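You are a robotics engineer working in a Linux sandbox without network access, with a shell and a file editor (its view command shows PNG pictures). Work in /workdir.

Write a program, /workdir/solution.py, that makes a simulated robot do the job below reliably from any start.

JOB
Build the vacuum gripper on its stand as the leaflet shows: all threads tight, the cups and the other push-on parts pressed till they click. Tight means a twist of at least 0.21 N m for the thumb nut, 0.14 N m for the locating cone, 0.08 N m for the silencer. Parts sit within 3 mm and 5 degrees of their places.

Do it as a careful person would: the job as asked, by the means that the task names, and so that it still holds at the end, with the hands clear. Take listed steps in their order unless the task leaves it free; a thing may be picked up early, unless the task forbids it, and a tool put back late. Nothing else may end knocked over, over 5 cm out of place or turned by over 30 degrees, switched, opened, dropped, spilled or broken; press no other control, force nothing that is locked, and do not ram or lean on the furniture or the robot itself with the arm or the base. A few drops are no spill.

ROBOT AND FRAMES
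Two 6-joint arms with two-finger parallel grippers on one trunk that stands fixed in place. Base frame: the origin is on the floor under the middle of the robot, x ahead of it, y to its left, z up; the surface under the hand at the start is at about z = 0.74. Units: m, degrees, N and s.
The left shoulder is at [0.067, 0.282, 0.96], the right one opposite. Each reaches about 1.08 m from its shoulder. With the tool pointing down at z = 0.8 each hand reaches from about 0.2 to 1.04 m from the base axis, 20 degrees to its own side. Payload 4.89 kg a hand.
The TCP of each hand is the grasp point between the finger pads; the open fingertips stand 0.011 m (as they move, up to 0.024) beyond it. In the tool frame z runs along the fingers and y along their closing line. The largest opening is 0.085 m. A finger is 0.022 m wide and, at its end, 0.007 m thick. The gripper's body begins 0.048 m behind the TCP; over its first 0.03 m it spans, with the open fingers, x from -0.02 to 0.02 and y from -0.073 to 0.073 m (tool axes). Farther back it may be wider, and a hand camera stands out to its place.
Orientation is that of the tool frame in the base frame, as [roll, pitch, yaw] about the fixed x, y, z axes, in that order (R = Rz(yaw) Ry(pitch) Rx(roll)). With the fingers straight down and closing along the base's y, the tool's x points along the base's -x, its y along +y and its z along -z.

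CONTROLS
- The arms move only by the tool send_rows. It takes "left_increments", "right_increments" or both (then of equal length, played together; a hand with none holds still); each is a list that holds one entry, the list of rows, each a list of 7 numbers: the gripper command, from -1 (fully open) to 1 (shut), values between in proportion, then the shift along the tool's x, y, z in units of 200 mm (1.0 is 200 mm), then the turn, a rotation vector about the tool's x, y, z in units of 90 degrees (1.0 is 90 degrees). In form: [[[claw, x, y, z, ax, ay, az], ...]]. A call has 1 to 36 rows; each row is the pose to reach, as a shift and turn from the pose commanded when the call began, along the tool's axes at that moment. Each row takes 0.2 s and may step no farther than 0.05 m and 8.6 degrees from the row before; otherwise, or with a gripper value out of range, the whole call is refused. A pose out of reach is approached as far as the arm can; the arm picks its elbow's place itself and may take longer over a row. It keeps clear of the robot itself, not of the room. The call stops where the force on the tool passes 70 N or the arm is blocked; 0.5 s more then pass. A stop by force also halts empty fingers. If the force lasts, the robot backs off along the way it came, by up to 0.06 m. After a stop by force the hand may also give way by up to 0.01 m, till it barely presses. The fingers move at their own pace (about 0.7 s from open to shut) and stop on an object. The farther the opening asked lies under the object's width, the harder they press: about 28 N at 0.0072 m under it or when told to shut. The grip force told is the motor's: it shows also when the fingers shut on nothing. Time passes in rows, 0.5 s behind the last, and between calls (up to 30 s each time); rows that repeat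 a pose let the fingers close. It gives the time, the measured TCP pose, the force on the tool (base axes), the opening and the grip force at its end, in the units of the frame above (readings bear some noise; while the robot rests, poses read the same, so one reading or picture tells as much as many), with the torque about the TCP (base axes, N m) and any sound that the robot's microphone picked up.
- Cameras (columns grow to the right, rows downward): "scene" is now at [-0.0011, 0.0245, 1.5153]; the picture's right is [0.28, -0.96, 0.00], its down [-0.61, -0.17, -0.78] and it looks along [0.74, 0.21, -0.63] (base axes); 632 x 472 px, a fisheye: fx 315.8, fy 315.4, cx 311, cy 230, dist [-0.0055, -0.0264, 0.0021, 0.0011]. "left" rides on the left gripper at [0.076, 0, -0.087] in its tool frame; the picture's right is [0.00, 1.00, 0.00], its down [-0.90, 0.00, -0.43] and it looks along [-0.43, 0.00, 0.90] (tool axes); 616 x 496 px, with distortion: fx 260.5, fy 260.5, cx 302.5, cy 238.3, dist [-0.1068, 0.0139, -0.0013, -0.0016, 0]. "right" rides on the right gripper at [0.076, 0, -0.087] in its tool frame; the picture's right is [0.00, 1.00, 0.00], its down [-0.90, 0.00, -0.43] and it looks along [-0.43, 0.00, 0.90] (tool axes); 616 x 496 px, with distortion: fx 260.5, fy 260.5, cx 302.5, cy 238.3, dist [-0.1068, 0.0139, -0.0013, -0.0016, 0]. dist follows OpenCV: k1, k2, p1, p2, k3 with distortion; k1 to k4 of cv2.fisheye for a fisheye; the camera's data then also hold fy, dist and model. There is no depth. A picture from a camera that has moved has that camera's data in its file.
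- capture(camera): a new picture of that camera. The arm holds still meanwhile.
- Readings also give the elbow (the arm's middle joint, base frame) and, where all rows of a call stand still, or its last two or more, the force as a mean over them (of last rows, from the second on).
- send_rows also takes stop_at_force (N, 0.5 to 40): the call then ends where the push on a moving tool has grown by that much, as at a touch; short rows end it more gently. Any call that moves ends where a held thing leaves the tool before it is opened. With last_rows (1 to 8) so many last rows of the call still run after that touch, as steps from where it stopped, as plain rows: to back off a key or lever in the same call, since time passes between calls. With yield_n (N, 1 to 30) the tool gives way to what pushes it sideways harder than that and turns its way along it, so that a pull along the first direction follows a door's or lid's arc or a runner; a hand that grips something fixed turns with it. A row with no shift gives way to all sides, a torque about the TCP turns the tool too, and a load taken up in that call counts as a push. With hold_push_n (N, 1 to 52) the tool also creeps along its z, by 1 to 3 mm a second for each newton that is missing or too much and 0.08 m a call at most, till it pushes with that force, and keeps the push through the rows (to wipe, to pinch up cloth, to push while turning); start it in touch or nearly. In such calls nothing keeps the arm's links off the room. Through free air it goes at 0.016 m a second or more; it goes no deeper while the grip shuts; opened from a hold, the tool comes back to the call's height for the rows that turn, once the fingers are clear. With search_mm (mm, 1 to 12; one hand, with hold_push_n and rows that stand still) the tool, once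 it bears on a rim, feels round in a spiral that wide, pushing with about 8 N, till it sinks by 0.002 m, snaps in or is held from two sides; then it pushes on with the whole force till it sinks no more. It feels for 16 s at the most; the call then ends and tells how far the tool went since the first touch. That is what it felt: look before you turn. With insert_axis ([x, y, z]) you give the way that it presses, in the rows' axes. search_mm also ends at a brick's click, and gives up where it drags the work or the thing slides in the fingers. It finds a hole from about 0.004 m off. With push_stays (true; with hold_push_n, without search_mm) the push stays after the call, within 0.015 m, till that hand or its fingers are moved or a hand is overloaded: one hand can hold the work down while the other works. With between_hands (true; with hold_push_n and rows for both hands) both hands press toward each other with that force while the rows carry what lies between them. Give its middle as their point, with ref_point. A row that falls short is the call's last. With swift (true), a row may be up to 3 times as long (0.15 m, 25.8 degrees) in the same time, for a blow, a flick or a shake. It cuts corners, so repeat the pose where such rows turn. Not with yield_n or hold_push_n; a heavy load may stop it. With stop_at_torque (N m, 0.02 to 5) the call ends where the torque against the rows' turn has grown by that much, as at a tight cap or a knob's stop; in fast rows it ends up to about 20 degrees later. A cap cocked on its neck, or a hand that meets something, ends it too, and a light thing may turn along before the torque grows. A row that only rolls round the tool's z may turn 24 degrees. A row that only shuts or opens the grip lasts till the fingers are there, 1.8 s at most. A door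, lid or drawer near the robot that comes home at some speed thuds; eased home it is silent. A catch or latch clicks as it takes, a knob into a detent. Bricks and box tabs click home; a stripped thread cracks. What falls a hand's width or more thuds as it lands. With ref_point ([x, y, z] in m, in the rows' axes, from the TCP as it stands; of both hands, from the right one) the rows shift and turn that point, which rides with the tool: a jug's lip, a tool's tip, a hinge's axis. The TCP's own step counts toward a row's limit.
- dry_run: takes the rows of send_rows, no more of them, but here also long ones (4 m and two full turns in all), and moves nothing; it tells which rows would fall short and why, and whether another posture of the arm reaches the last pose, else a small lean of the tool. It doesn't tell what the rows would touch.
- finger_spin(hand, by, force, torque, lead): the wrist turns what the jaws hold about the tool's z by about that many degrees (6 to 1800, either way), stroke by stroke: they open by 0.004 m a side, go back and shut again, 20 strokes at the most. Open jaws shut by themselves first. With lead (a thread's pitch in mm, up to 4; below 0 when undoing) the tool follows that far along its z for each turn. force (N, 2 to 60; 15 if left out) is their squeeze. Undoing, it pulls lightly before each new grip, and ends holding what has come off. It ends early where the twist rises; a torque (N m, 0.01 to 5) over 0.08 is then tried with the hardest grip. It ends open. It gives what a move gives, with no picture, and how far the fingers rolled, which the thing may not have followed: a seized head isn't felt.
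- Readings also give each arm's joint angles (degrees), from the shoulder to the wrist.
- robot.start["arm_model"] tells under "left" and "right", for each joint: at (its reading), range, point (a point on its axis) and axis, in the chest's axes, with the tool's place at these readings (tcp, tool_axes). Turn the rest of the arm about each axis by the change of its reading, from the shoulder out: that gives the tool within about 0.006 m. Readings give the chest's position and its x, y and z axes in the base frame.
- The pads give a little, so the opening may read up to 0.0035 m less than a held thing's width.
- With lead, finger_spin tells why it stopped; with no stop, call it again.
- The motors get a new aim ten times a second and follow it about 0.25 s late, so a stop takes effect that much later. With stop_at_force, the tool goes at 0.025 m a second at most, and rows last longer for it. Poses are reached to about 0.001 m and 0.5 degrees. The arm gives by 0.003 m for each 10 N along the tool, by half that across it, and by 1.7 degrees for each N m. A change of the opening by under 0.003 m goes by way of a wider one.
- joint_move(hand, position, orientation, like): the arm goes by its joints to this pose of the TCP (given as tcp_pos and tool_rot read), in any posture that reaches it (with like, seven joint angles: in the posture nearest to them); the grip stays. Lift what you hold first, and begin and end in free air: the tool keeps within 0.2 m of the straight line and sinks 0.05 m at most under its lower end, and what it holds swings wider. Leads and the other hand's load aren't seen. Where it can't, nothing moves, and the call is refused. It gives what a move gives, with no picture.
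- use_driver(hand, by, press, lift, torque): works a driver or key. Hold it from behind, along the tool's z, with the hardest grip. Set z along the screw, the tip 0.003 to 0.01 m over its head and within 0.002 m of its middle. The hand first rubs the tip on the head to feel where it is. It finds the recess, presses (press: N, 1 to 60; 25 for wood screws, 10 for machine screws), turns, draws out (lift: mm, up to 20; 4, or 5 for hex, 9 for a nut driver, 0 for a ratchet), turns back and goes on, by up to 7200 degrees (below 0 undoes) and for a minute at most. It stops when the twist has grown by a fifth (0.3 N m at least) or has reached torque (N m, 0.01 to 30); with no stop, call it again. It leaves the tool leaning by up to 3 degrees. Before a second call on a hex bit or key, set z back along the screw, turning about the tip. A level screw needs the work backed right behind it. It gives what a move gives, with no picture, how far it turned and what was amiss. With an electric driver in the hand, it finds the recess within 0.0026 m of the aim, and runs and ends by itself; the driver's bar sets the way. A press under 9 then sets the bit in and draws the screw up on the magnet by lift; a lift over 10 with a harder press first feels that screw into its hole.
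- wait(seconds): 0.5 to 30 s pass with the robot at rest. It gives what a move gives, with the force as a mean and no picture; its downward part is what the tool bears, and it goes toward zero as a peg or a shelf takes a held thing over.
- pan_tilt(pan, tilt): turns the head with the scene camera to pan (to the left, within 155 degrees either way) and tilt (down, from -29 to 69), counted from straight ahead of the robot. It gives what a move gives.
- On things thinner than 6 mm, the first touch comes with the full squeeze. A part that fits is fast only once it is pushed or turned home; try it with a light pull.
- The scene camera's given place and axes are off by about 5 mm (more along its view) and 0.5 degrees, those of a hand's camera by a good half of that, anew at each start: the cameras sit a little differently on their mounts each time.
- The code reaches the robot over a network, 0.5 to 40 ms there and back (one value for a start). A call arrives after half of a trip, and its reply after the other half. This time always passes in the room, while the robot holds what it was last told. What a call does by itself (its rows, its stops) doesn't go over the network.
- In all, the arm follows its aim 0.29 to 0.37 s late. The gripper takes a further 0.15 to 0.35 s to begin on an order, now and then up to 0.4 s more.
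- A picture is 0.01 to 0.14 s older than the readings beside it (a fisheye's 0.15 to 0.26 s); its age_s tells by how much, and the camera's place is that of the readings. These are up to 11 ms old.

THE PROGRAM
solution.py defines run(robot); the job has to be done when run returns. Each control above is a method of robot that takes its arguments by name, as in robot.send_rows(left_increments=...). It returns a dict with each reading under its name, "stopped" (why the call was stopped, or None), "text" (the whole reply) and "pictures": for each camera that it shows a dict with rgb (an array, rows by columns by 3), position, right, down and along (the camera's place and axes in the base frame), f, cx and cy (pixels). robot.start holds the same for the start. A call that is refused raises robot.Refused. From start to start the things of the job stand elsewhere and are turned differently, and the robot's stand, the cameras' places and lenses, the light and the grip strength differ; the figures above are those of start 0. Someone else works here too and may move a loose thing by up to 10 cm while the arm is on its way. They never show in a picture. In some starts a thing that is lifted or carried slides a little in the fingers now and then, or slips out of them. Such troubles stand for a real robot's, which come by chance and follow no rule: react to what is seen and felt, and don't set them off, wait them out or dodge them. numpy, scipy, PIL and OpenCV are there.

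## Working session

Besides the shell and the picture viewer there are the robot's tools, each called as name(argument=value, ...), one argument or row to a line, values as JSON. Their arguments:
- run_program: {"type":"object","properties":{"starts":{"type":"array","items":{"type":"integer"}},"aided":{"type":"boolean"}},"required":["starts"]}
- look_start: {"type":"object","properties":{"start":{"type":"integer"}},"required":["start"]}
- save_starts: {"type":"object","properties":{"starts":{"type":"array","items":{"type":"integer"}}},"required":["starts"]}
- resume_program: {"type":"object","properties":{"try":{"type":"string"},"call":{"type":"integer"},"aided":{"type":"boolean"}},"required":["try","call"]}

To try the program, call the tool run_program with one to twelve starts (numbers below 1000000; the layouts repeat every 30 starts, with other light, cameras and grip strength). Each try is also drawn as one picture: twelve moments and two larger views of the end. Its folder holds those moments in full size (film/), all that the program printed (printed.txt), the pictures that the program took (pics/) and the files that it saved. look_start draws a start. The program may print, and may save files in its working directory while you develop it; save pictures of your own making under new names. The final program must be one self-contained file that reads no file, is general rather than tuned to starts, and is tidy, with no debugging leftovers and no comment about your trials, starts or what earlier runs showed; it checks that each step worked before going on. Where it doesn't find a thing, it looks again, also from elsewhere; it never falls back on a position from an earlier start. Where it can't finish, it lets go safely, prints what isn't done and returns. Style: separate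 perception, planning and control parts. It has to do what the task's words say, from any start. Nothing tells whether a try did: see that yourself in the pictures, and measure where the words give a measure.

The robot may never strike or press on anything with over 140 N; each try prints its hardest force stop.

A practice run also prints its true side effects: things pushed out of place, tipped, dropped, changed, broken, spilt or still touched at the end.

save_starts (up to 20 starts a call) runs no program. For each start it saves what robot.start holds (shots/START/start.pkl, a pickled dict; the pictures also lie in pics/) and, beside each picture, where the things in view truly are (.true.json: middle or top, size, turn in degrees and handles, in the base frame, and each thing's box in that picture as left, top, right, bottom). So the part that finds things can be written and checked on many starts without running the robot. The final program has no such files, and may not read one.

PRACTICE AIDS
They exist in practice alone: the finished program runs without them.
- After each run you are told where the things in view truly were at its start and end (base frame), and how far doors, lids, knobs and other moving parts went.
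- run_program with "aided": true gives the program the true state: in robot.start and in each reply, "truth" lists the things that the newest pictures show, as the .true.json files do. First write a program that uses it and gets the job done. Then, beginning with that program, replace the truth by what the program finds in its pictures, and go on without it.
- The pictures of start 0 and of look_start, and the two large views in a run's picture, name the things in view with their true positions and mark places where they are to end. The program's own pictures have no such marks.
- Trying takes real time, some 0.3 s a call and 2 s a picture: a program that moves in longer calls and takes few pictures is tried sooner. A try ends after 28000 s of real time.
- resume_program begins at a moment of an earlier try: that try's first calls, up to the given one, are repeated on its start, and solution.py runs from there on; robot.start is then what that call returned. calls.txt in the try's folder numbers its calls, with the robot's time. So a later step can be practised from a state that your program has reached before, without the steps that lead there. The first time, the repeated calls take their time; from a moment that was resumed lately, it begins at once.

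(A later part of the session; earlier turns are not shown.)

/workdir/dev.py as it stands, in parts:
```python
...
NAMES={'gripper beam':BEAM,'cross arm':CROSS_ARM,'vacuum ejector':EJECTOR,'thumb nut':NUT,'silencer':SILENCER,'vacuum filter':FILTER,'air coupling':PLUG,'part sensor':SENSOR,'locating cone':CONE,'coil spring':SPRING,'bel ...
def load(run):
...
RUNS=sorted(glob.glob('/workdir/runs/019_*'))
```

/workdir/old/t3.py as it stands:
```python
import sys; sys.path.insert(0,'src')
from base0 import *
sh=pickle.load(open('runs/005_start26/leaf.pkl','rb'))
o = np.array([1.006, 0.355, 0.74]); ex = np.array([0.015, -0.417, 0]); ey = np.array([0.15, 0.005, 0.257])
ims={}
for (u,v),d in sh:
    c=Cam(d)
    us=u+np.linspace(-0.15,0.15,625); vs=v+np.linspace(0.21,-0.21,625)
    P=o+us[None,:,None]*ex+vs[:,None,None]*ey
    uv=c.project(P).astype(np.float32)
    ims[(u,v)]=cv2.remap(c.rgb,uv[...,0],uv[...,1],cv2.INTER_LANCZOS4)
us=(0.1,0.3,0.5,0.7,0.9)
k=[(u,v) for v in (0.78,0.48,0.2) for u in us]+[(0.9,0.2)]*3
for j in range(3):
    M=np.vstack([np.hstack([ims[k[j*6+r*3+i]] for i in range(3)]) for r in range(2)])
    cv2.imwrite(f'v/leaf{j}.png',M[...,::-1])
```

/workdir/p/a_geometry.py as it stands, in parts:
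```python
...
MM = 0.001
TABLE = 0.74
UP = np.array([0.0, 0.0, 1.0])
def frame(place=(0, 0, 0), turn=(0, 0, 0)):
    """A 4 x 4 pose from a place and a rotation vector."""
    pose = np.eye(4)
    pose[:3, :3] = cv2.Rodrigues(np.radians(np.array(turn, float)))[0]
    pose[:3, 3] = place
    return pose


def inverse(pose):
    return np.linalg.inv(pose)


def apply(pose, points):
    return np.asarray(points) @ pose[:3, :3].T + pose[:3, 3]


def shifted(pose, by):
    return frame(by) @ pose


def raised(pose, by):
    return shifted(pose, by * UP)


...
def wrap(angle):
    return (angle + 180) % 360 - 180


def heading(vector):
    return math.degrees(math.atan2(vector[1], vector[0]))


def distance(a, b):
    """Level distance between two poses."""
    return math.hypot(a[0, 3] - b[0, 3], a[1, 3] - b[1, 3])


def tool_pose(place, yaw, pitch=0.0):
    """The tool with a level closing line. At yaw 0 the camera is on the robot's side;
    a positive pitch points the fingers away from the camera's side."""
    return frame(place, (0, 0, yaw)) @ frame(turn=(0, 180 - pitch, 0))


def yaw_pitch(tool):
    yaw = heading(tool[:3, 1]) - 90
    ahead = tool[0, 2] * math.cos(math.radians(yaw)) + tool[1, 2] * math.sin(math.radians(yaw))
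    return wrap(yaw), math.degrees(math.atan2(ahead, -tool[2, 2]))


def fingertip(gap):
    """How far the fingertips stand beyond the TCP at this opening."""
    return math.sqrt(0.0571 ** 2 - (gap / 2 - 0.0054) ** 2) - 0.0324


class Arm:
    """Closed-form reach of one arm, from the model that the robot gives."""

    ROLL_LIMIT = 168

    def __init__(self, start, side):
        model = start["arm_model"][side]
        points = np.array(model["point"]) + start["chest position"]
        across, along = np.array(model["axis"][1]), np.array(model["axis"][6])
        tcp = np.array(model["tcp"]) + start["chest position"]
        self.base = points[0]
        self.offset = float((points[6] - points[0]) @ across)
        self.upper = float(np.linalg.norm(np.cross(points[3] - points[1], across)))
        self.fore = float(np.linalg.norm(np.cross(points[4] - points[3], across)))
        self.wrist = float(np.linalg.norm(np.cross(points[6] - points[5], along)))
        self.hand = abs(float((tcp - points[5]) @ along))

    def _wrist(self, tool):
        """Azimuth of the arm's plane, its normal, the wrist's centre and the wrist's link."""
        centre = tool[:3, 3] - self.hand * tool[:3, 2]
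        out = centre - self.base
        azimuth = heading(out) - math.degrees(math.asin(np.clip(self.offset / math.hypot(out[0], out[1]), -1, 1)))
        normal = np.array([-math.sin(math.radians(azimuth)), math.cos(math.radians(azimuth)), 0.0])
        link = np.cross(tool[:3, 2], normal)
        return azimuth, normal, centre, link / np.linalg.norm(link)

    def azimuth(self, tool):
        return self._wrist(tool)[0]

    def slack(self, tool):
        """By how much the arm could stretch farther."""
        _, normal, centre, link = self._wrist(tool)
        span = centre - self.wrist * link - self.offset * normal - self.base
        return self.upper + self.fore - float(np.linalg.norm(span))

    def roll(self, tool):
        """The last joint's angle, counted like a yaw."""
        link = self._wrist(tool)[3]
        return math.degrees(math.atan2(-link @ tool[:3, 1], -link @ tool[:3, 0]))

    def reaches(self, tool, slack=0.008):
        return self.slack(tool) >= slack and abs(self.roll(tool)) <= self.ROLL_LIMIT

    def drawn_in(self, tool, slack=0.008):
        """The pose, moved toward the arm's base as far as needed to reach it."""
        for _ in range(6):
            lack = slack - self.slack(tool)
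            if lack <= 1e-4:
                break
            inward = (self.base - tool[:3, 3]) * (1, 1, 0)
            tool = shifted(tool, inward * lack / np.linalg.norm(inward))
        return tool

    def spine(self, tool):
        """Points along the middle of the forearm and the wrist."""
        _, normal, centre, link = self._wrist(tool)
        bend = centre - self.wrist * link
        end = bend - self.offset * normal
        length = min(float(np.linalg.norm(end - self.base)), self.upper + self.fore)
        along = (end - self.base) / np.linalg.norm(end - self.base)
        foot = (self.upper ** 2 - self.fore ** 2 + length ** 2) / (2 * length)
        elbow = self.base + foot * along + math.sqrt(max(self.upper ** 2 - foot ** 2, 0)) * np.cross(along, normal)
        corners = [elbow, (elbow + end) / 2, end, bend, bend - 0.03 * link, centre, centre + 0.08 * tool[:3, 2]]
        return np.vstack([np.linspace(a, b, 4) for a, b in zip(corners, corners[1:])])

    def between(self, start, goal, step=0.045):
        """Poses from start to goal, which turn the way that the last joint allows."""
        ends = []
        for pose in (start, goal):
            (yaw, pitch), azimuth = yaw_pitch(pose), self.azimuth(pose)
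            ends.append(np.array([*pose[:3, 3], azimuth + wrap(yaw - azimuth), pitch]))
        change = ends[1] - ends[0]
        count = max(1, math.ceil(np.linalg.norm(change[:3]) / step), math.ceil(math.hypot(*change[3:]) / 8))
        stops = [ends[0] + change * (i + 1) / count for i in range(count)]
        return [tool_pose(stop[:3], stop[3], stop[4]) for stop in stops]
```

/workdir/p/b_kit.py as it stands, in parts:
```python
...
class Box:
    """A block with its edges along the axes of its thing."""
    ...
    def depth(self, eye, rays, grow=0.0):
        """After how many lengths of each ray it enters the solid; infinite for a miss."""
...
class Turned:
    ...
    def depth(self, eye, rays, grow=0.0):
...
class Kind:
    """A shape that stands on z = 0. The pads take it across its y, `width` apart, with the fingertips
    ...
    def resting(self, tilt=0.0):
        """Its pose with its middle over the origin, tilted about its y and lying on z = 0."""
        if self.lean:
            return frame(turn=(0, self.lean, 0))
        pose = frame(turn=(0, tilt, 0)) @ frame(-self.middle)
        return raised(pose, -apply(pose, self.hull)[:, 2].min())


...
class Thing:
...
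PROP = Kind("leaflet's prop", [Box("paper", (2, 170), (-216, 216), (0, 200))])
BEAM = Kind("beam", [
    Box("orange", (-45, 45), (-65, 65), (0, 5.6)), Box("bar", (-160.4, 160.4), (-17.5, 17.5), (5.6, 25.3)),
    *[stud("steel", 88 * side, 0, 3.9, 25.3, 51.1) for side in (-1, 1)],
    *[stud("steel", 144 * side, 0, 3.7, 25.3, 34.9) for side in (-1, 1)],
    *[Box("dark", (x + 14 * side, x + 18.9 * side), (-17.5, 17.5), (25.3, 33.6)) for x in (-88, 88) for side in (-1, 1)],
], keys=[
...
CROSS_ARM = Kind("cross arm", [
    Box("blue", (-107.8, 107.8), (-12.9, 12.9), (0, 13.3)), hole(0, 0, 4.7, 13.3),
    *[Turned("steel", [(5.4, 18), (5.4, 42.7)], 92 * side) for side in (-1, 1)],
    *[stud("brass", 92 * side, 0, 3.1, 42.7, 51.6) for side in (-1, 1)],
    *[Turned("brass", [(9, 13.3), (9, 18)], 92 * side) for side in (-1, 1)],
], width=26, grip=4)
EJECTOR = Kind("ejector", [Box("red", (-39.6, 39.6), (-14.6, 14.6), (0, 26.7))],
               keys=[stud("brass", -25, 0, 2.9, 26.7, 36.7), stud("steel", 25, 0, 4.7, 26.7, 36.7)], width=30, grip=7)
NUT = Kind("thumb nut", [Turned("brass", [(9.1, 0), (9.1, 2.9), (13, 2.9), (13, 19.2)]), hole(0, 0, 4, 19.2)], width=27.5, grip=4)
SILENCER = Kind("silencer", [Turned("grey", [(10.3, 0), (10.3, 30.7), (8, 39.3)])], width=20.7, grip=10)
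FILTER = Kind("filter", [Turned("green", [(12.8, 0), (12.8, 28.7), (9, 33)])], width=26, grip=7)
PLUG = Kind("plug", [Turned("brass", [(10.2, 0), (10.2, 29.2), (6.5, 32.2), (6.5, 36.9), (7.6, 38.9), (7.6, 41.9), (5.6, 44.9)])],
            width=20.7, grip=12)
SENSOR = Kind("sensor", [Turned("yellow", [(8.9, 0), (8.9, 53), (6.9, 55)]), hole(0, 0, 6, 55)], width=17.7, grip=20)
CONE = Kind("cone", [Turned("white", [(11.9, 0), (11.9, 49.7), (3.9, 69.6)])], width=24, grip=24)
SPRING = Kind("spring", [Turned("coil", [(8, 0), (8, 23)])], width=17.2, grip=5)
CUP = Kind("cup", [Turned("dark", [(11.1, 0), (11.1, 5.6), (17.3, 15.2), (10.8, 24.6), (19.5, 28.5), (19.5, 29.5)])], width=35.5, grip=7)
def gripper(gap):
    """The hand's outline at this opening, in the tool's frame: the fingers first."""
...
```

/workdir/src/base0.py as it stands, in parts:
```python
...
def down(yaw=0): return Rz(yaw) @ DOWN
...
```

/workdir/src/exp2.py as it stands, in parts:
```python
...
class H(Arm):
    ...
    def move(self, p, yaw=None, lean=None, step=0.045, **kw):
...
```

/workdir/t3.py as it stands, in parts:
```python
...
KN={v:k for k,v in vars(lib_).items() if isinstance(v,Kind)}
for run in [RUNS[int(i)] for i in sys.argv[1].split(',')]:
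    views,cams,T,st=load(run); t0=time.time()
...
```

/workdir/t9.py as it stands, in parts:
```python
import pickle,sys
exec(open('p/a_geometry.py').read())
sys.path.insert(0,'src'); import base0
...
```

```bash
cd /workdir && python - <<'E'
from dev import *
import json
out={}
for run in RUNS:
    for k,p in pickle.load(open(run+'/fit.pkl','rb'))['things'][2:]: out[int(run[-2:])%30,round(p[0,3],2),round(p[1,3],2)]=(k,p[:2,3])
for i in range(30):
    for f in glob.glob(f'shots/{i}/pics/*.true.json'):
        for x in json.load(open(f))['things']:
            if x['name'] in NAMES: out.setdefault((i,round(x['centre'][0],2),round(x['centre'][1],2)),(x['name'],np.array(x['centre'][:2])))
L=sorted([(round(float(np.hypot(p[0]-.06,abs(p[1])-.42)),3),key[0],k,p.round(3).tolist()) for key,(k,p) in out.items()],reverse=True)
print(len(L)); print(*L[:22],sep='\n')
E
```

```text
537
(1.061, 1, 'bellows cup', [1.119, -0.35])
(1.056, 19, 'SILENCER', [1.08, -0.148])
(1.031, 8, 'bellows cup', [1.064, -0.186])
(1.029, 27, 'CUP', [1.027, -0.069])
(1.029, 2, 'CONE', [1.089, -0.45])
(1.027, 13, 'PLUG', [1.037, -0.101])
(1.027, 7, 'FILTER', [1.075, -0.265])
(1.022, 24, 'bellows cup', [1.035, -0.114])
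(1.021, 3, 'EJECTOR', [1.074, -0.54])
(1.017, 18, 'bellows cup', [1.076, -0.474])
(1.017, 15, 'thumb nut', [1.077, -0.401])
(1.013, 23, 'coil spring', [0.985, 0.006])
(1.013, 0, 'bellows cup', [1.022, -0.104])
(1.011, 27, 'SPRING', [0.982, 0.006])
(1.011, 1, 'bellows cup', [1.053, -0.23])
(1.005, 27, 'FILTER', [1.02, -0.125])
(1.005, 17, 'bellows cup', [1.013, -0.101])
(1.003, 12, 'locating cone', [1.062, -0.456])
(1.001, 27, 'NUT', [1.049, -0.265])
(1.0, 21, 'thumb nut', [0.969, 0.004])
(1.0, 16, 'NUT', [1.003, 0.086])
(1.0, 13, 'EJECTOR', [0.981, 0.029])
```

```bash
cd /workdir && python - <<'E'
s=open('p/a_geometry.py').read()
a=s.index("class Arm:")
s=s[:a]+'''class Arm:
    """Closed-form reach of one arm, from the model that the robot gives. It takes one pose or a stack of them."""

    ROLL_LIMIT = 171

    def __init__(self, start, side):
        model = start["arm_model"][side]
        points = np.array(model["point"]) + start["chest position"]
        across, along = np.array(model["axis"][1]), np.array(model["axis"][6])
        tcp = np.array(model["tcp"]) + start["chest position"]
        self.base = points[0]
        self.outward = np.sign(self.base[1])
        self.offset = float((points[6] - points[0]) @ across)
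        self.upper = float(np.linalg.norm(np.cross(points[3] - points[1], across)))
        self.fore = float(np.linalg.norm(np.cross(points[4] - points[3], across)))
        self.wrist = float(np.linalg.norm(np.cross(points[6] - points[5], along)))
        self.hand = abs(float((tcp - points[5]) @ along))

    def _wrist(self, tool):
        """The normal of the arm's plane, the wrist's centre, and the way of the link that leads to it."""
        centre = tool[..., :3, 3] - self.hand * tool[..., :3, 2]
        x, y = centre[..., 0] - self.base[0], centre[..., 1] - self.base[1]
        azimuth = np.arctan2(y, x) - np.arcsin(np.clip(self.offset / np.hypot(x, y), -1, 1))
        normal = np.stack([-np.sin(azimuth), np.cos(azimuth), 0 * azimuth], axis=-1)
        link = np.cross(tool[..., :3, 2], normal)
        return normal, centre, link / np.linalg.norm(link, axis=-1, keepdims=True)

    def azimuth(self, tool):
        return heading(self._wrist(tool)[0]) - 90

    def slack(self, tool):
        """By how much the arm could stretch farther."""
        normal, centre, link = self._wrist(tool)
        return self.upper + self.fore - np.linalg.norm(centre - self.wrist * link - self.offset * normal - self.base, axis=-1)

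    def roll(self, tool):
        """The last joint's angle, counted like a yaw."""
        link = self._wrist(tool)[2]
        return np.degrees(np.arctan2(-(link * tool[..., :3, 1]).sum(-1), -(link * tool[..., :3, 0]).sum(-1)))

    def drawn_in(self, tool, slack=0.003):
        """The pose, moved toward the arm's base as far as needed to reach it."""
        for _ in range(6):
            lack = slack - self.slack(tool)
            if lack <= 1e-4:
                break
            inward = (self.base - tool[:3, 3]) * (1, 1, 0)
            tool = shifted(tool, inward * lack / np.linalg.norm(inward))
        return tool

    def underside(self, tool):
        """Points under the wrist's three housings and the end of the forearm."""
        normal, centre, link = self._wrist(tool)
        bend = centre - self.wrist * link
        corners = [bend - (self.offset + 0.02) * normal, bend, bend - 0.02 * link, centre, centre + 0.07 * tool[..., :3, 2]]
        spine = np.concatenate([np.linspace(a, b, 4, axis=-2) for a, b in zip(corners, corners[1:])], axis=-2)
        rim = [(0.048 * math.cos(angle), 0.048 * math.sin(angle), -0.04) for angle in np.radians(range(0, 360, 45))]
        return np.concatenate([spine + offset for offset in [(0, 0, -0.058), *rim]], axis=-2)

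    def between(self, start, goal, step=0.045):
        """Poses from start to goal, which turn the way that the last joint allows."""
        ends = []
        for pose in (start, goal):
            (yaw, pitch), azimuth = yaw_pitch(pose), self.azimuth(pose)
            ends.append(np.array([*pose[:3, 3], azimuth + self.roll(pose) + wrap(yaw - azimuth - self.roll(pose)), pitch]))
        change = ends[1] - ends[0]
        count = max(1, math.ceil(np.linalg.norm(change[:3]) / step), math.ceil(math.hypot(*change[3:]) / 8))
        stops = [ends[0] + change * (i + 1) / count for i in range(count)]
        return [tool_pose(stop[:3], stop[3], stop[4]) for stop in stops]
'''
s=s.replace('''def apply(pose, points):
    return np.asarray(points) @ pose[:3, :3].T + pose[:3, 3]
''','''def apply(pose, points):
    return np.asarray(points) @ pose[:3, :3].T + pose[:3, 3]


def apply_each(poses, points):
    return points @ poses[:, :3, :3].transpose(0, 2, 1) + poses[:, None, :3, 3]
''')
open('p/a_geometry.py','w').write(s)

s=open('p/b_kit.py').read()
s+='''

CAMERA_HOUSING = [Box("dark", (62, 92), (-25, 25), (-110, -82)), Box("dark", (38, 62), (-20, 20), (-112, -90))]


@dataclass(eq=False)
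class Step:
    """One part of the leaflet: it goes to `seat` on the part of the step `host`, over a pin that rises
    `entry` above the seat. The joint is "rest", "loose", "click" or "thread"."""
    name: str
    kind: Kind
    host: "Step"
    seat: np.ndarray
    joint: str
    entry: float
    torque: float = 0.0
    lead: float = 0.0


def leaflet_steps():
    def step(name, kind, host, place, joint, entry, turn=0, **thread):
        steps.append(Step(name, kind, host, frame(np.array(place) * MM, (0, 0, turn)), joint, entry * MM, **thread))
        return steps[-1]

    steps, ends = [], {"left": -1, "right": 1}
    beam = step("beam", BEAM, None, (0, 0, 44.5), "rest", 15)
    arms = {end: step(f"{end} cross arm", CROSS_ARM, beam, (88 * sign, 0, 26), "loose", 26, 90) for end, sign in ends.items()}
    for end, sign in ends.items():
        step(f"{end} thumb nut", NUT, beam, (88 * sign, 0, 40), "thread", 12, torque=0.21, lead=1.25)
    ejector = step("ejector", EJECTOR, beam, (0, 0, 26), "click", 10)
    step("silencer", SILENCER, ejector, (-25, 0, 27.5), "thread", 10, torque=0.08, lead=1.0)
    step("filter", FILTER, ejector, (25, 0, 27.5), "click", 10)
    step("plug", PLUG, beam, (-18, 50, 6), "click", 11)
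    step("sensor", SENSOR, beam, (18, -50, 6), "click", 10)
    for end, sign in ends.items():
        step(f"{end} cone", CONE, beam, (144 * sign, 0, 26), "thread", 10, torque=0.14, lead=1.25)
    for kind, height, joint, entry in ((SPRING, 20, "loose", 32), (CUP, 44, "click", 8.5)):
        for (end, arm), number in itertools.product(arms.items(), (1, 2)):
            step(f"{kind.name} {number} on the {end} cross arm", kind, arm, (92 * (-1) ** number, 0, height), joint, entry)
    return steps


STEPS = leaflet_steps()


class Scene:
    """What is known to be where."""

    def __init__(self, bench, fixtures):
        self.bench, self.fixtures = bench, fixtures
        self.stand = None
        self.loose, self.built = [], {}

    @property
    def things(self):
        return [*self.fixtures, *([self.stand] if self.stand else []), *self.built.values(), *self.loose]

    def without(self, *things):
        return [thing for thing in self.things if thing not in things]

    def host(self, step):
        return self.built[step.host] if step.host else self.stand

    def seat(self, step):
        """Where a step's part belongs, also while its host is not yet in place."""
        if step.host and step.host not in self.built:
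            return self.seat(step.host) @ step.seat
        return self.host(step).pose @ step.seat

    def carried_by(self, step):
        """A step's part and all that is built on it."""
        return [self.built[step], *(thing for other in self.built if other.host is step for thing in self.carried_by(other))]

    def to_come(self, before=None):
        """The parts that are still to be built, up to the last of a kind, at their seats."""
        last = max(index for index, step in enumerate(STEPS) if before in (None, step.kind))
        return [Thing(step.kind, self.seat(step)) for step in STEPS[:last + (before is None)] if step not in self.built]

    def inland(self, points):
        """How far points lie inside the bench's edge."""
        return (self.bench.kind.high - abs(apply(inverse(self.bench.pose), points)))[..., :2].min(-1)
'''
open('p/b_kit.py','w').write(s)
E
cat > p/d_planning.py <<'E'


# ======================================================================================
# Planning
# ======================================================================================

FINGER_ROOM = 0.009     # how much wider than a part the fingers open
LOOSE_TOP = 0.08        # the hand travels above the tallest loose part


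class Relief:
    """The height of the things above each spot of the bench."""

    CELL, CORNER, SHAPE = 0.002, np.array([0.3, -0.95]), (560, 950)

    def __init__(self, things):
        self.heights, self._widened = np.full(self.SHAPE, TABLE, np.float32), {}
        for thing in things:
            cells = self.cells(apply(thing.pose, thing.kind.hull))
            window = tuple(slice(max(index.min() - 8, 0), min(index.max() + 9, size)) for index, size in zip(cells, self.SHAPE))
            x, y = np.mgrid[window] * self.CELL + self.CORNER[:, None, None]
            tops = 2 - thing.depth(np.dstack([x, y, np.full(x.shape, 2.0)]), -UP)
            self.heights[window] = np.maximum(self.heights[window], tops)

    def cells(self, points):
        return tuple(np.clip(np.rint((points[..., k] - self.CORNER[k]) / self.CELL), 0, self.SHAPE[k] - 1).astype(int) for k in (0, 1))

    def overlap(self, points, margin):
        """By how much each set of points has to rise to clear all that lies within the margin beside it."""
        if margin not in self._widened:
            size = 2 * round(margin / self.CELL) + 1
            self._widened[margin] = cv2.dilate(self.heights, cv2.getStructuringElement(cv2.MORPH_ELLIPSE, (size, size)))
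        return (self._widened[margin][self.cells(points)] - points[..., 2]).max(-1)

    def room(self, points):
        """The level distance from each point to the nearest thing."""
        return cv2.distanceTransform((self.heights <= TABLE + MM).astype(np.uint8), cv2.DIST_L2, 5)[self.cells(points)] * self.CELL


@functools.cache
def hand_points(gap):
    """Points on the hand's outline, closest together at the fingertips."""
    points = []
    for box in gripper(gap) + CAMERA_HOUSING:
        step = 0.004 if box.high[2] > 0 else 0.008
        axes = [np.linspace(low, high, math.ceil((high - low) / step) + 1) for low, high in zip(box.low, box.high)]
        lattice = np.stack(np.meshgrid(*axes), axis=-1).reshape(-1, 3)
        points.append(lattice[np.isclose(lattice, box.high).any(1) | np.isclose(lattice, box.low)[:, :2].any(1)])
    return np.vstack(points)


def grasp_on(kind, pitch, flipped, lying):
    """The tool in the frame of a part. `pitch` counts from coming down along the part's axis."""
    tool = tool_pose((0, 0, 0), 180 * flipped, pitch) @ frame((0, 0, 0.008 - fingertip(kind.width)))
    corners = apply(tool, [(x, 0, fingertip(kind.width)) for x in (-0.011, 0.011)])
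    along = kind.grip - corners[:, 2].min() if abs(pitch) <= 90 else kind.high[2] - 0.005 - corners[:, 2].max()
    downward = np.sign(tool[0, 2]) * lying
    too_deep = max((corners[:, 0] * downward).max() - (kind.high[0] - 0.0025), 0)
    return shifted(tool, (-downward * too_deep, 0, along))


def stance(pose):
    """How a part rests: "upright", "lying" or "inverted"."""
    return "upright" if pose[2, 2] > 0.99 else "inverted" if pose[2, 2] < -0.99 else "lying"


def alike(kind, pose):
    """The poses in which a part looks the same, with its y level."""
    if not kind.round:
        turns = (0, 180) if kind is CROSS_ARM else (0,)
    elif stance(pose) != "lying":
        turns = range(0, 360, 6)
    else:
        across = pose[:3, :3].T @ np.cross(UP, pose[:3, 2])
        turns = (heading(across) - 90, heading(across) + 90)
    poses = [pose @ frame(turn=(0, 0, turn)) for turn in turns]
    if kind is SPRING and stance(pose) == "lying":
        poses += [other @ frame(2 * kind.middle, (0, 180, 0)) for other in poses]
    return np.array(poses)


@dataclass(frozen=True)
class Grip:
    """One way of holding a part."""
    side: str
    pitch: float
    flipped: bool
    lying: bool

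    def on(self, kind):
        return grasp_on(kind, self.pitch, self.flipped, self.lying)


@dataclass
class Move:
    """A part goes from `start` to `goal` in one grip: to the seat of `step`, or else to a spot on the bench."""
    part: Thing
    grip: Grip
    start: np.ndarray
    goal: np.ndarray
    cost: float
    step: Step = None


class Planner:
    """Chooses hands, grips, spots on the bench and ways."""

    DETOUR = 4.0    # the cost of setting a part down once more

    def __init__(self, arms, scene):
        self.arms, self.scene = arms, scene
        self.failed = []

    def grips(self, kind, lying=False, pitches=None):
        pitches = pitches or range(-150 if lying else -60, 151 if lying else 61, 5)
        return [Grip(side, pitch, flipped, lying) for side in self.arms for pitch in pitches
                for flipped in ((False,) if kind.round else (False, True))]

    def ways(self, kind, pose, relief, grips, step=None):
        """For each grip that works on a part at this pose: its cost, and the pose that the part counts as having."""
        poses, points, found = alike(kind, pose), hand_points(kind.width + FINGER_ROOM), {}
        threaded = step is not None and step.joint == "thread"
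        for grip in grips:
            arm, tools = self.arms[grip.side], poses @ grip.on(kind)
            pitch = np.degrees(np.arccos(np.clip(-tools[:, 2, 2], -1, 1)))
            slack, roll = np.minimum(arm.slack(tools), arm.slack(raised(tools, 0.05)) + 0.003), arm.roll(tools)
            usable = (pitch < 62) & (slack > 0.003) & (abs(roll) < arm.ROLL_LIMIT) & (tools[:, 1, 3] * arm.outward > -0.3)
            index = np.flatnonzero(usable & (abs(tools[:, 2, 1]) < 0.2))
            if not len(index) or (threaded and grip.pitch):
                continue
            costs = (pitch / (20 if step else 30)) ** 2 + np.clip(1 - slack / 0.02, 0, 1) * 2
            costs += abs(roll - 150) / 100 if threaded else (roll / 170) ** 4 * 0.5 + abs(roll) / 900
            for side, tool in self.failed:
                costs += 2 * (side == grip.side) * (np.linalg.norm((tools - tool)[:, :3] * (1, 1, 1, 20), axis=(1, 2)) < 0.6)
            hand, wrist = apply_each(tools[index], points), arm.underside(tools[index])
            if np.isfinite(Thing(kind, poses[index[0]]).depth(hand[0], UP, 0.001)).any():
                continue
            for margin, cost in ((0.002, np.inf), (0.004, 3), (0.008, 1), (0.014, 0.3)):
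                costs[index] += np.where(relief.overlap(hand, margin) > -0.001, cost, 0)
            costs[index] += np.where(relief.overlap(wrist, 0.014) > -0.005, np.inf, 0)
            costs[index] += 2 * (relief.overlap(hand[:, points[:, 2] < -0.05], 0.014) > -0.012)
            best = index[costs[index].argmin()]
            if np.isfinite(costs[best]):
                found[grip] = float(costs[best]), poses[best]
        return found

    def at_seat(self, step, obstacles):
        seat = raised(self.scene.seat(step), 0.007 if step.kind is CROSS_ARM else 0.001)
        return self.ways(step.kind, seat, Relief(obstacles), self.grips(step.kind), step)

    def next_move(self, part, step):
        """The next move that brings a part, or one that blocks it, nearer to having it at its seat."""
        kind, obstacles = part.kind, self.scene.without(part)
        relief, onward = Relief(obstacles), self.at_seat(step, obstacles)
        if stance(part.pose) != "upright":
            return self.right_up(part, onward) or self.unblock(part)
        picks = self.ways(kind, part.pose, relief, self.grips(kind))
        moves = [Move(part, grip, picks[grip][1], onward[grip][1], picks[grip][0] + onward[grip][0], step) for grip in picks if grip in onward]
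        direct = min(moves, key=lambda move: move.cost, default=None)
        if direct and direct.cost < self.DETOUR + min(cost for cost, _ in onward.values()):
            return direct
        relay = self.to_bench(part, 0, picks, onward, self.scene.seat(step))
        return min(filter(None, (direct, relay)), key=lambda move: move.cost, default=None) or self.unblock(part)

    def right_up(self, part, onward):
        """Stands a fallen part up, or else lays it where it can be stood up."""
        if not part.kind.round:
            return None
        picks = self.ways(part.kind, part.pose, Relief(self.scene.without(part)), self.grips(part.kind, lying=True))
        steep = {grip: way for grip, way in picks.items() if 35 <= abs(grip.pitch) <= 50}
        tipping = {grip: (0, None) for grip in self.grips(part.kind, True, (-45, -40, 40, 45))}
        return (self.to_bench(part, 0, steep, onward) or self.to_bench(part, 0, steep)
                or self.to_bench(part, 90, picks, tipping))

    def aside(self, part, away_from=None):
        """Moves a part to a free spot, just as it rests."""
        lying = stance(part.pose) != "upright"
        picks = self.ways(part.kind, part.pose, Relief(self.scene.without(part)), self.grips(part.kind, lying))
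        step = next(step for step in STEPS if step.kind is part.kind and step not in self.scene.built)
        onward = None if lying else self.at_seat(step, self.scene.without(part))
        return (self.to_bench(part, 90 * lying, picks, onward, self.scene.seat(step), away_from)
                or self.to_bench(part, 90 * lying, picks, away_from=away_from))

    def unblock(self, part):
        """Moves the neighbour that most hinders taking a part."""
        grips = self.grips(part.kind, stance(part.pose) != "upright")
        neighbours = sorted((other for other in self.scene.loose if other is not part), key=lambda other: distance(other.pose, part.pose))
        neighbours = [other for other in neighbours[:6] if distance(other.pose, part.pose) < 0.3]
        neighbours.sort(key=lambda other: not self.ways(part.kind, part.pose, Relief(self.scene.without(part, other)), grips))
        return next(filter(None, (self.aside(other, part) for other in neighbours)), None)

    def to_bench(self, part, tilt, picks, onward=None, bound_for=None, away_from=None):
        """The cheapest move to a free spot, from which one of the onward grips can take the part further."""
        kind, moves = part.kind, []
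        if not picks or onward == {}:
            return None
        picks, onward = cheapest(picks), onward and cheapest(onward)
        relief = Relief(self.scene.without(part) + self.scene.to_come(kind))
        for remoteness, spot in self.spots(part, tilt, relief, [*picks], [*(onward or ())], bound_for, away_from):
            puts = self.ways(kind, spot, relief, picks)
            takes = self.ways(kind, spot, relief, onward) if puts and onward else {}
            further = min((takes[grip][0] + onward[grip][0] for grip in takes), default=np.inf) if onward else 0
            if np.isfinite(further):
                moves += [Move(part, grip, picks[grip][1], puts[grip][1], picks[grip][0] + puts[grip][0] + further + remoteness + self.DETOUR)
                          for grip in puts]
            if len({id(move.goal.base) for move in moves}) >= 5:
                break
        return min(moves, key=lambda move: move.cost, default=None)

    def spots(self, part, tilt, relief, first_grips, then_grips, bound_for, away_from):
        """Free places on the bench, the handiest first, each with its cost."""
        kind = part.kind
        places = np.array([(x, y, TABLE) for x in np.arange(0.62, 1.0, 0.02) for y in np.arange(-0.7, 0.7, 0.02)])
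        room, inland = relief.room(places) - kind.high[1], self.scene.inland(places)
        costs = np.linalg.norm(places - part.middle, axis=1) + 40 * np.maximum(0.06 - room, 0) + 15 * np.maximum(0.1 - inland, 0)
        costs += np.linalg.norm(places - bound_for[:3, 3], axis=1) if bound_for is not None else 0
        for grips in filter(None, (first_grips, then_grips)):
            slack = [self.arms[side].slack(np.array([tool_pose(place, 0) for place in places + 0.04 * UP])) for side in {grip.side for grip in grips}]
            costs += 40 * np.maximum(0.025 - np.max(slack, axis=0), 0)
        usable = (room > 0.015) & (inland > 0.035)
        if away_from is not None:
            usable &= np.linalg.norm(places - away_from.middle, axis=1) > distance(part.pose, away_from.pose) + 0.1
        costs[~usable] = np.inf
        for _ in range(40):
            best = costs.argmin()
            if not np.isfinite(costs[best]):
                return
            for turn in (0,) if kind.round and not tilt else range(0, 360, 30):
                spot = frame(places[best], (0, 0, turn)) @ kind.resting(tilt)
                footprint = apply(spot, kind.hull) * (1, 1, 0) + (TABLE + 0.002) * UP
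                if relief.overlap(footprint, 0.014) < 0 and self.scene.inland(footprint).min() > 0.01:
                    yield costs[best], spot
            costs[np.linalg.norm(places - places[best], axis=1) < 0.03] = np.inf

    def in_the_way(self):
        """The loose parts that would end up under the growing gripper, or be hemmed in by it."""
        found = []
        for part in self.scene.loose:
            if distance(part.pose, self.scene.stand.pose) > 0.2 + 2 * part.kind.radius + 0.15 or part.kind is BEAM:
                continue
            standing = self.scene.without(*self.scene.loose)
            later = Relief(standing + self.scene.to_come(part.kind))
            footprint = apply(part.pose, part.kind.hull) * (1, 1, 0) + (TABLE + 0.002) * UP
            grips = self.grips(part.kind, stance(part.pose) != "upright")
            now, then = (min((cost for cost, _ in self.ways(part.kind, part.pose, relief, grips).values()), default=np.inf)
                         for relief in (Relief(standing), later))
            if Relief(self.scene.to_come(part.kind)).overlap(footprint, 0.008) > 0 or then > now + self.DETOUR:
                found.append(part)
        return found

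    def route(self, side, start, goal, gap, part=None, hold=None):
        """Up, across just above all things, and down."""
        arm, relief = self.arms[side], Relief(self.scene.without(part))
        points = hand_points(round(gap, 3))[::3]
        if part is not None:
            points = np.vstack([points, apply(hold, part.kind.hull)])
        height = min(start[2, 3], goal[2, 3])
        for _ in range(2):
            ends = [arm.drawn_in(raised(pose, max(height - pose[2, 3], 0))) for pose in (start, goal)]
            across = np.array([arm.drawn_in(pose) for pose in [ends[0], *arm.between(*ends, step=0.02)]])
            hand = apply_each(across, points)
            lift = np.max([relief.overlap(hand, 0.024) + 0.012, relief.overlap(arm.underside(across), 0.024) + 0.012,
                           TABLE + LOOSE_TOP - hand[..., 2].min(1)], axis=0)
            height = max(height, (across[:, 2, 3] + lift).max())
        ends = [arm.drawn_in(raised(pose, max(height - pose[2, 3], 0))) for pose in (start, goal)]
        step = 0.04 if part is None else 0.03
        legs = [[arm.drawn_in(pose) for pose in arm.between(a, b, step)] for a, b in zip([start, *ends], [*ends, goal]) if not np.allclose(a, b, atol=1e-4)]
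        return [pose for leg in legs for pose in leg + leg[-1:]] or [goal]


def cheapest(ways, count=4):
    """The few cheapest ways of each hand."""
    ranked = sorted(ways, key=lambda grip: ways[grip][0])
    return {grip: ways[grip] for side in ("left", "right") for grip in [grip for grip in ranked if grip.side == side][:count]}
E
cat > t5.py <<'E'
from dev import *
def scene_of(run):
    D=pickle.load(open(run+'/fit.pkl','rb')); T=[Thing(getattr(lib_,k),p) for k,p in D['things']]
    y=round(T[1].pose[1,3],2)
    sc=Scene(Thing(Kind('bench',[Box('bench',(-345,345),(-640,640),(-1,0))]),frame((.965,y,TABLE))),[T[0],Thing(PROP,T[0].pose)]); sc.stand=T[1]; sc.loose=T[2:]
    st=pickle.load(open(run+'/survey.pkl','rb'))['start']
    return sc,Planner({s:Arm(st,s) for s in ('left','right')},sc)
def do(sc,m):
    tp=yaw_pitch(m.start@m.grip.on(m.part.kind))[1]
    m.part.pose=m.goal if m.step is None else sc.seat(m.step)
    if m.step: sc.loose.remove(m.part); sc.built[m.step]=m.part
    return '%s%s%s%d(%.0f)'%('' if m.step else '~',m.part.kind.name[:3],m.grip.side[0].upper(),m.grip.pitch,m.cost)
if __name__=='__main__':
  for run in [(RUNS+['runs/018_start1'])[int(i)] for i in sys.argv[1].split(',')]:
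    sc,pl=scene_of(run); out=[]; t0=time.time()
    for _ in range(12):
        w=pl.in_the_way()
        if not w: break
        m=next(filter(None,(pl.aside(p) for p in w)),None) or pl.unblock(w[0])
        if m is None: out.append('STUCK '+w[0].kind.name); break
        out.append(do(sc,m))
    out.append('|')
    for step in STEPS:
        for _ in range(5):
            ms=[pl.next_move(p,step) for p in sorted([p for p in sc.loose if p.kind is step.kind],key=lambda p:distance(p.pose,sc.seat(step)))[:1]]
            m=ms[0]
            if m is None: out.append('STUCK '+step.name); break
            out.append(do(sc,m))
            if m.step: break
        if step not in sc.built: break
    print(run[-2:],len(out)-1,'%.0fs'%(time.time()-t0),*out)
E
sed -i "s/for run in \[RUNS\[int(i)\]/for run in [(RUNS+['runs\/018_start1'])[int(i)]/" t3.py; python t3.py 10 v | cut -c1-330;  (python t5.py 0,1,2,3,4 > o1.txt 2>&1 &  python t5.py 5,6,7,8,9,10 > o2.txt 2>&1; wait); cat o1.txt o2.txt
```

```text
t1 lea 0.15 sta 0.51 bea 0.64 cro 0.69 cro 0.67 eje 0.79 dl7 con 0.72 con 0.70 sen 0.61 fil 0.84 plu 0.62 thu 0.72 thu 0.69 cup 0.81 cup 0.77 cup 0.72 cup 0.70 sil 0.55 spr 0.73 spr 0.73 spr 0.70 spr 0.59 [0.28/0.18] [0.64/0.19] [0.53/0.21] err 1.7 cone 0.9 spring stand [854.98  50.34] -90.0 leaf [1102.89  145.91] -5.3
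   extra [0, (0.32, [0.91, 0.1]), 0] spots []
32 23 84s ~cupR0(5) | beaL10(1) croL0(0) croL20(2) ~thuR5(5) thuL0(0) thuR0(0) ejeR0(0) silR0(0) filR5(0) pluR10(3) senR0(0) ~conR30(7) conL0(0) conR0(0) sprR0(0) sprR25(4) sprR0(0) sprR10(2) cupR0(0) cupR25(3) cupR20(2) cupR10(1)
33 23 110s ~silR0(5) ~sprR0(5) | beaR5(1) croL0(0) croL20(2) thuL0(3) thuR0(1) ejeR35(5) silR0(0) filR15(2) pluR5(7) senR0(0) ~conR0(5) conL0(0) conR0(0) sprR15(2) sprR25(4) sprR0(1) sprR10(1) cupR0(0) cupR25(3) cupR0(0) cupR10(1)
35 23 84s ~cupL0(5) | beaL5(0) croL0(0) croL5(0) ~thuR-10(7) thuL0(0) thuR0(2) ejeR25(3) ~silR0(5) silL0(0) filR10(1) pluL0(0) senR5(0) conL0(0) conR0(0) sprL10(1) sprL10(2) sprL0(0) sprL25(3) cupL0(0) cupL10(0) cupR0(0) cupR25(2)
37 27 113s ~ejeR-5(5) ~cupL0(5) ~sprL0(5) ~sprL0(5) | beaL5(0) croL0(0) croL0(0) ~thuL20(6) thuL0(0) ~thuR0(5) thuL0(0) ejeL0(0) ~silR0(5) silL0(0) filR30(4) pluL15(4) senR10(0) conL0(0) conR0(2) sprL0(0) sprL5(0) sprL5(0) sprL15(2) cupL0(0) cupL25(3) cupL0(0) cupR30(3)
40 23 25s | beaL-10(1) croL0(0) croL20(2) ~thuR0(5) thuL0(0) ~thuR20(5) thuR0(0) ejeR20(3) silR0(0) filR0(0) pluR10(3) senR0(0) ~conR-20(9) conL0(0) conR0(0) sprR15(1) sprL20(3) sprR0(0) sprR10(2) cupR-5(0) cupR25(3) cupR0(0) cupR10(1)
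Traceback (most recent call last):
  File "/workdir/t5.py", line 1, in <module>
    from dev import *
  File "/workdir/dev.py", line 7, in <module>
    np.set_printoptions(suppress=True,precision=2,linewidth=220)
    ^^
NameError: name 'np' is not defined
```

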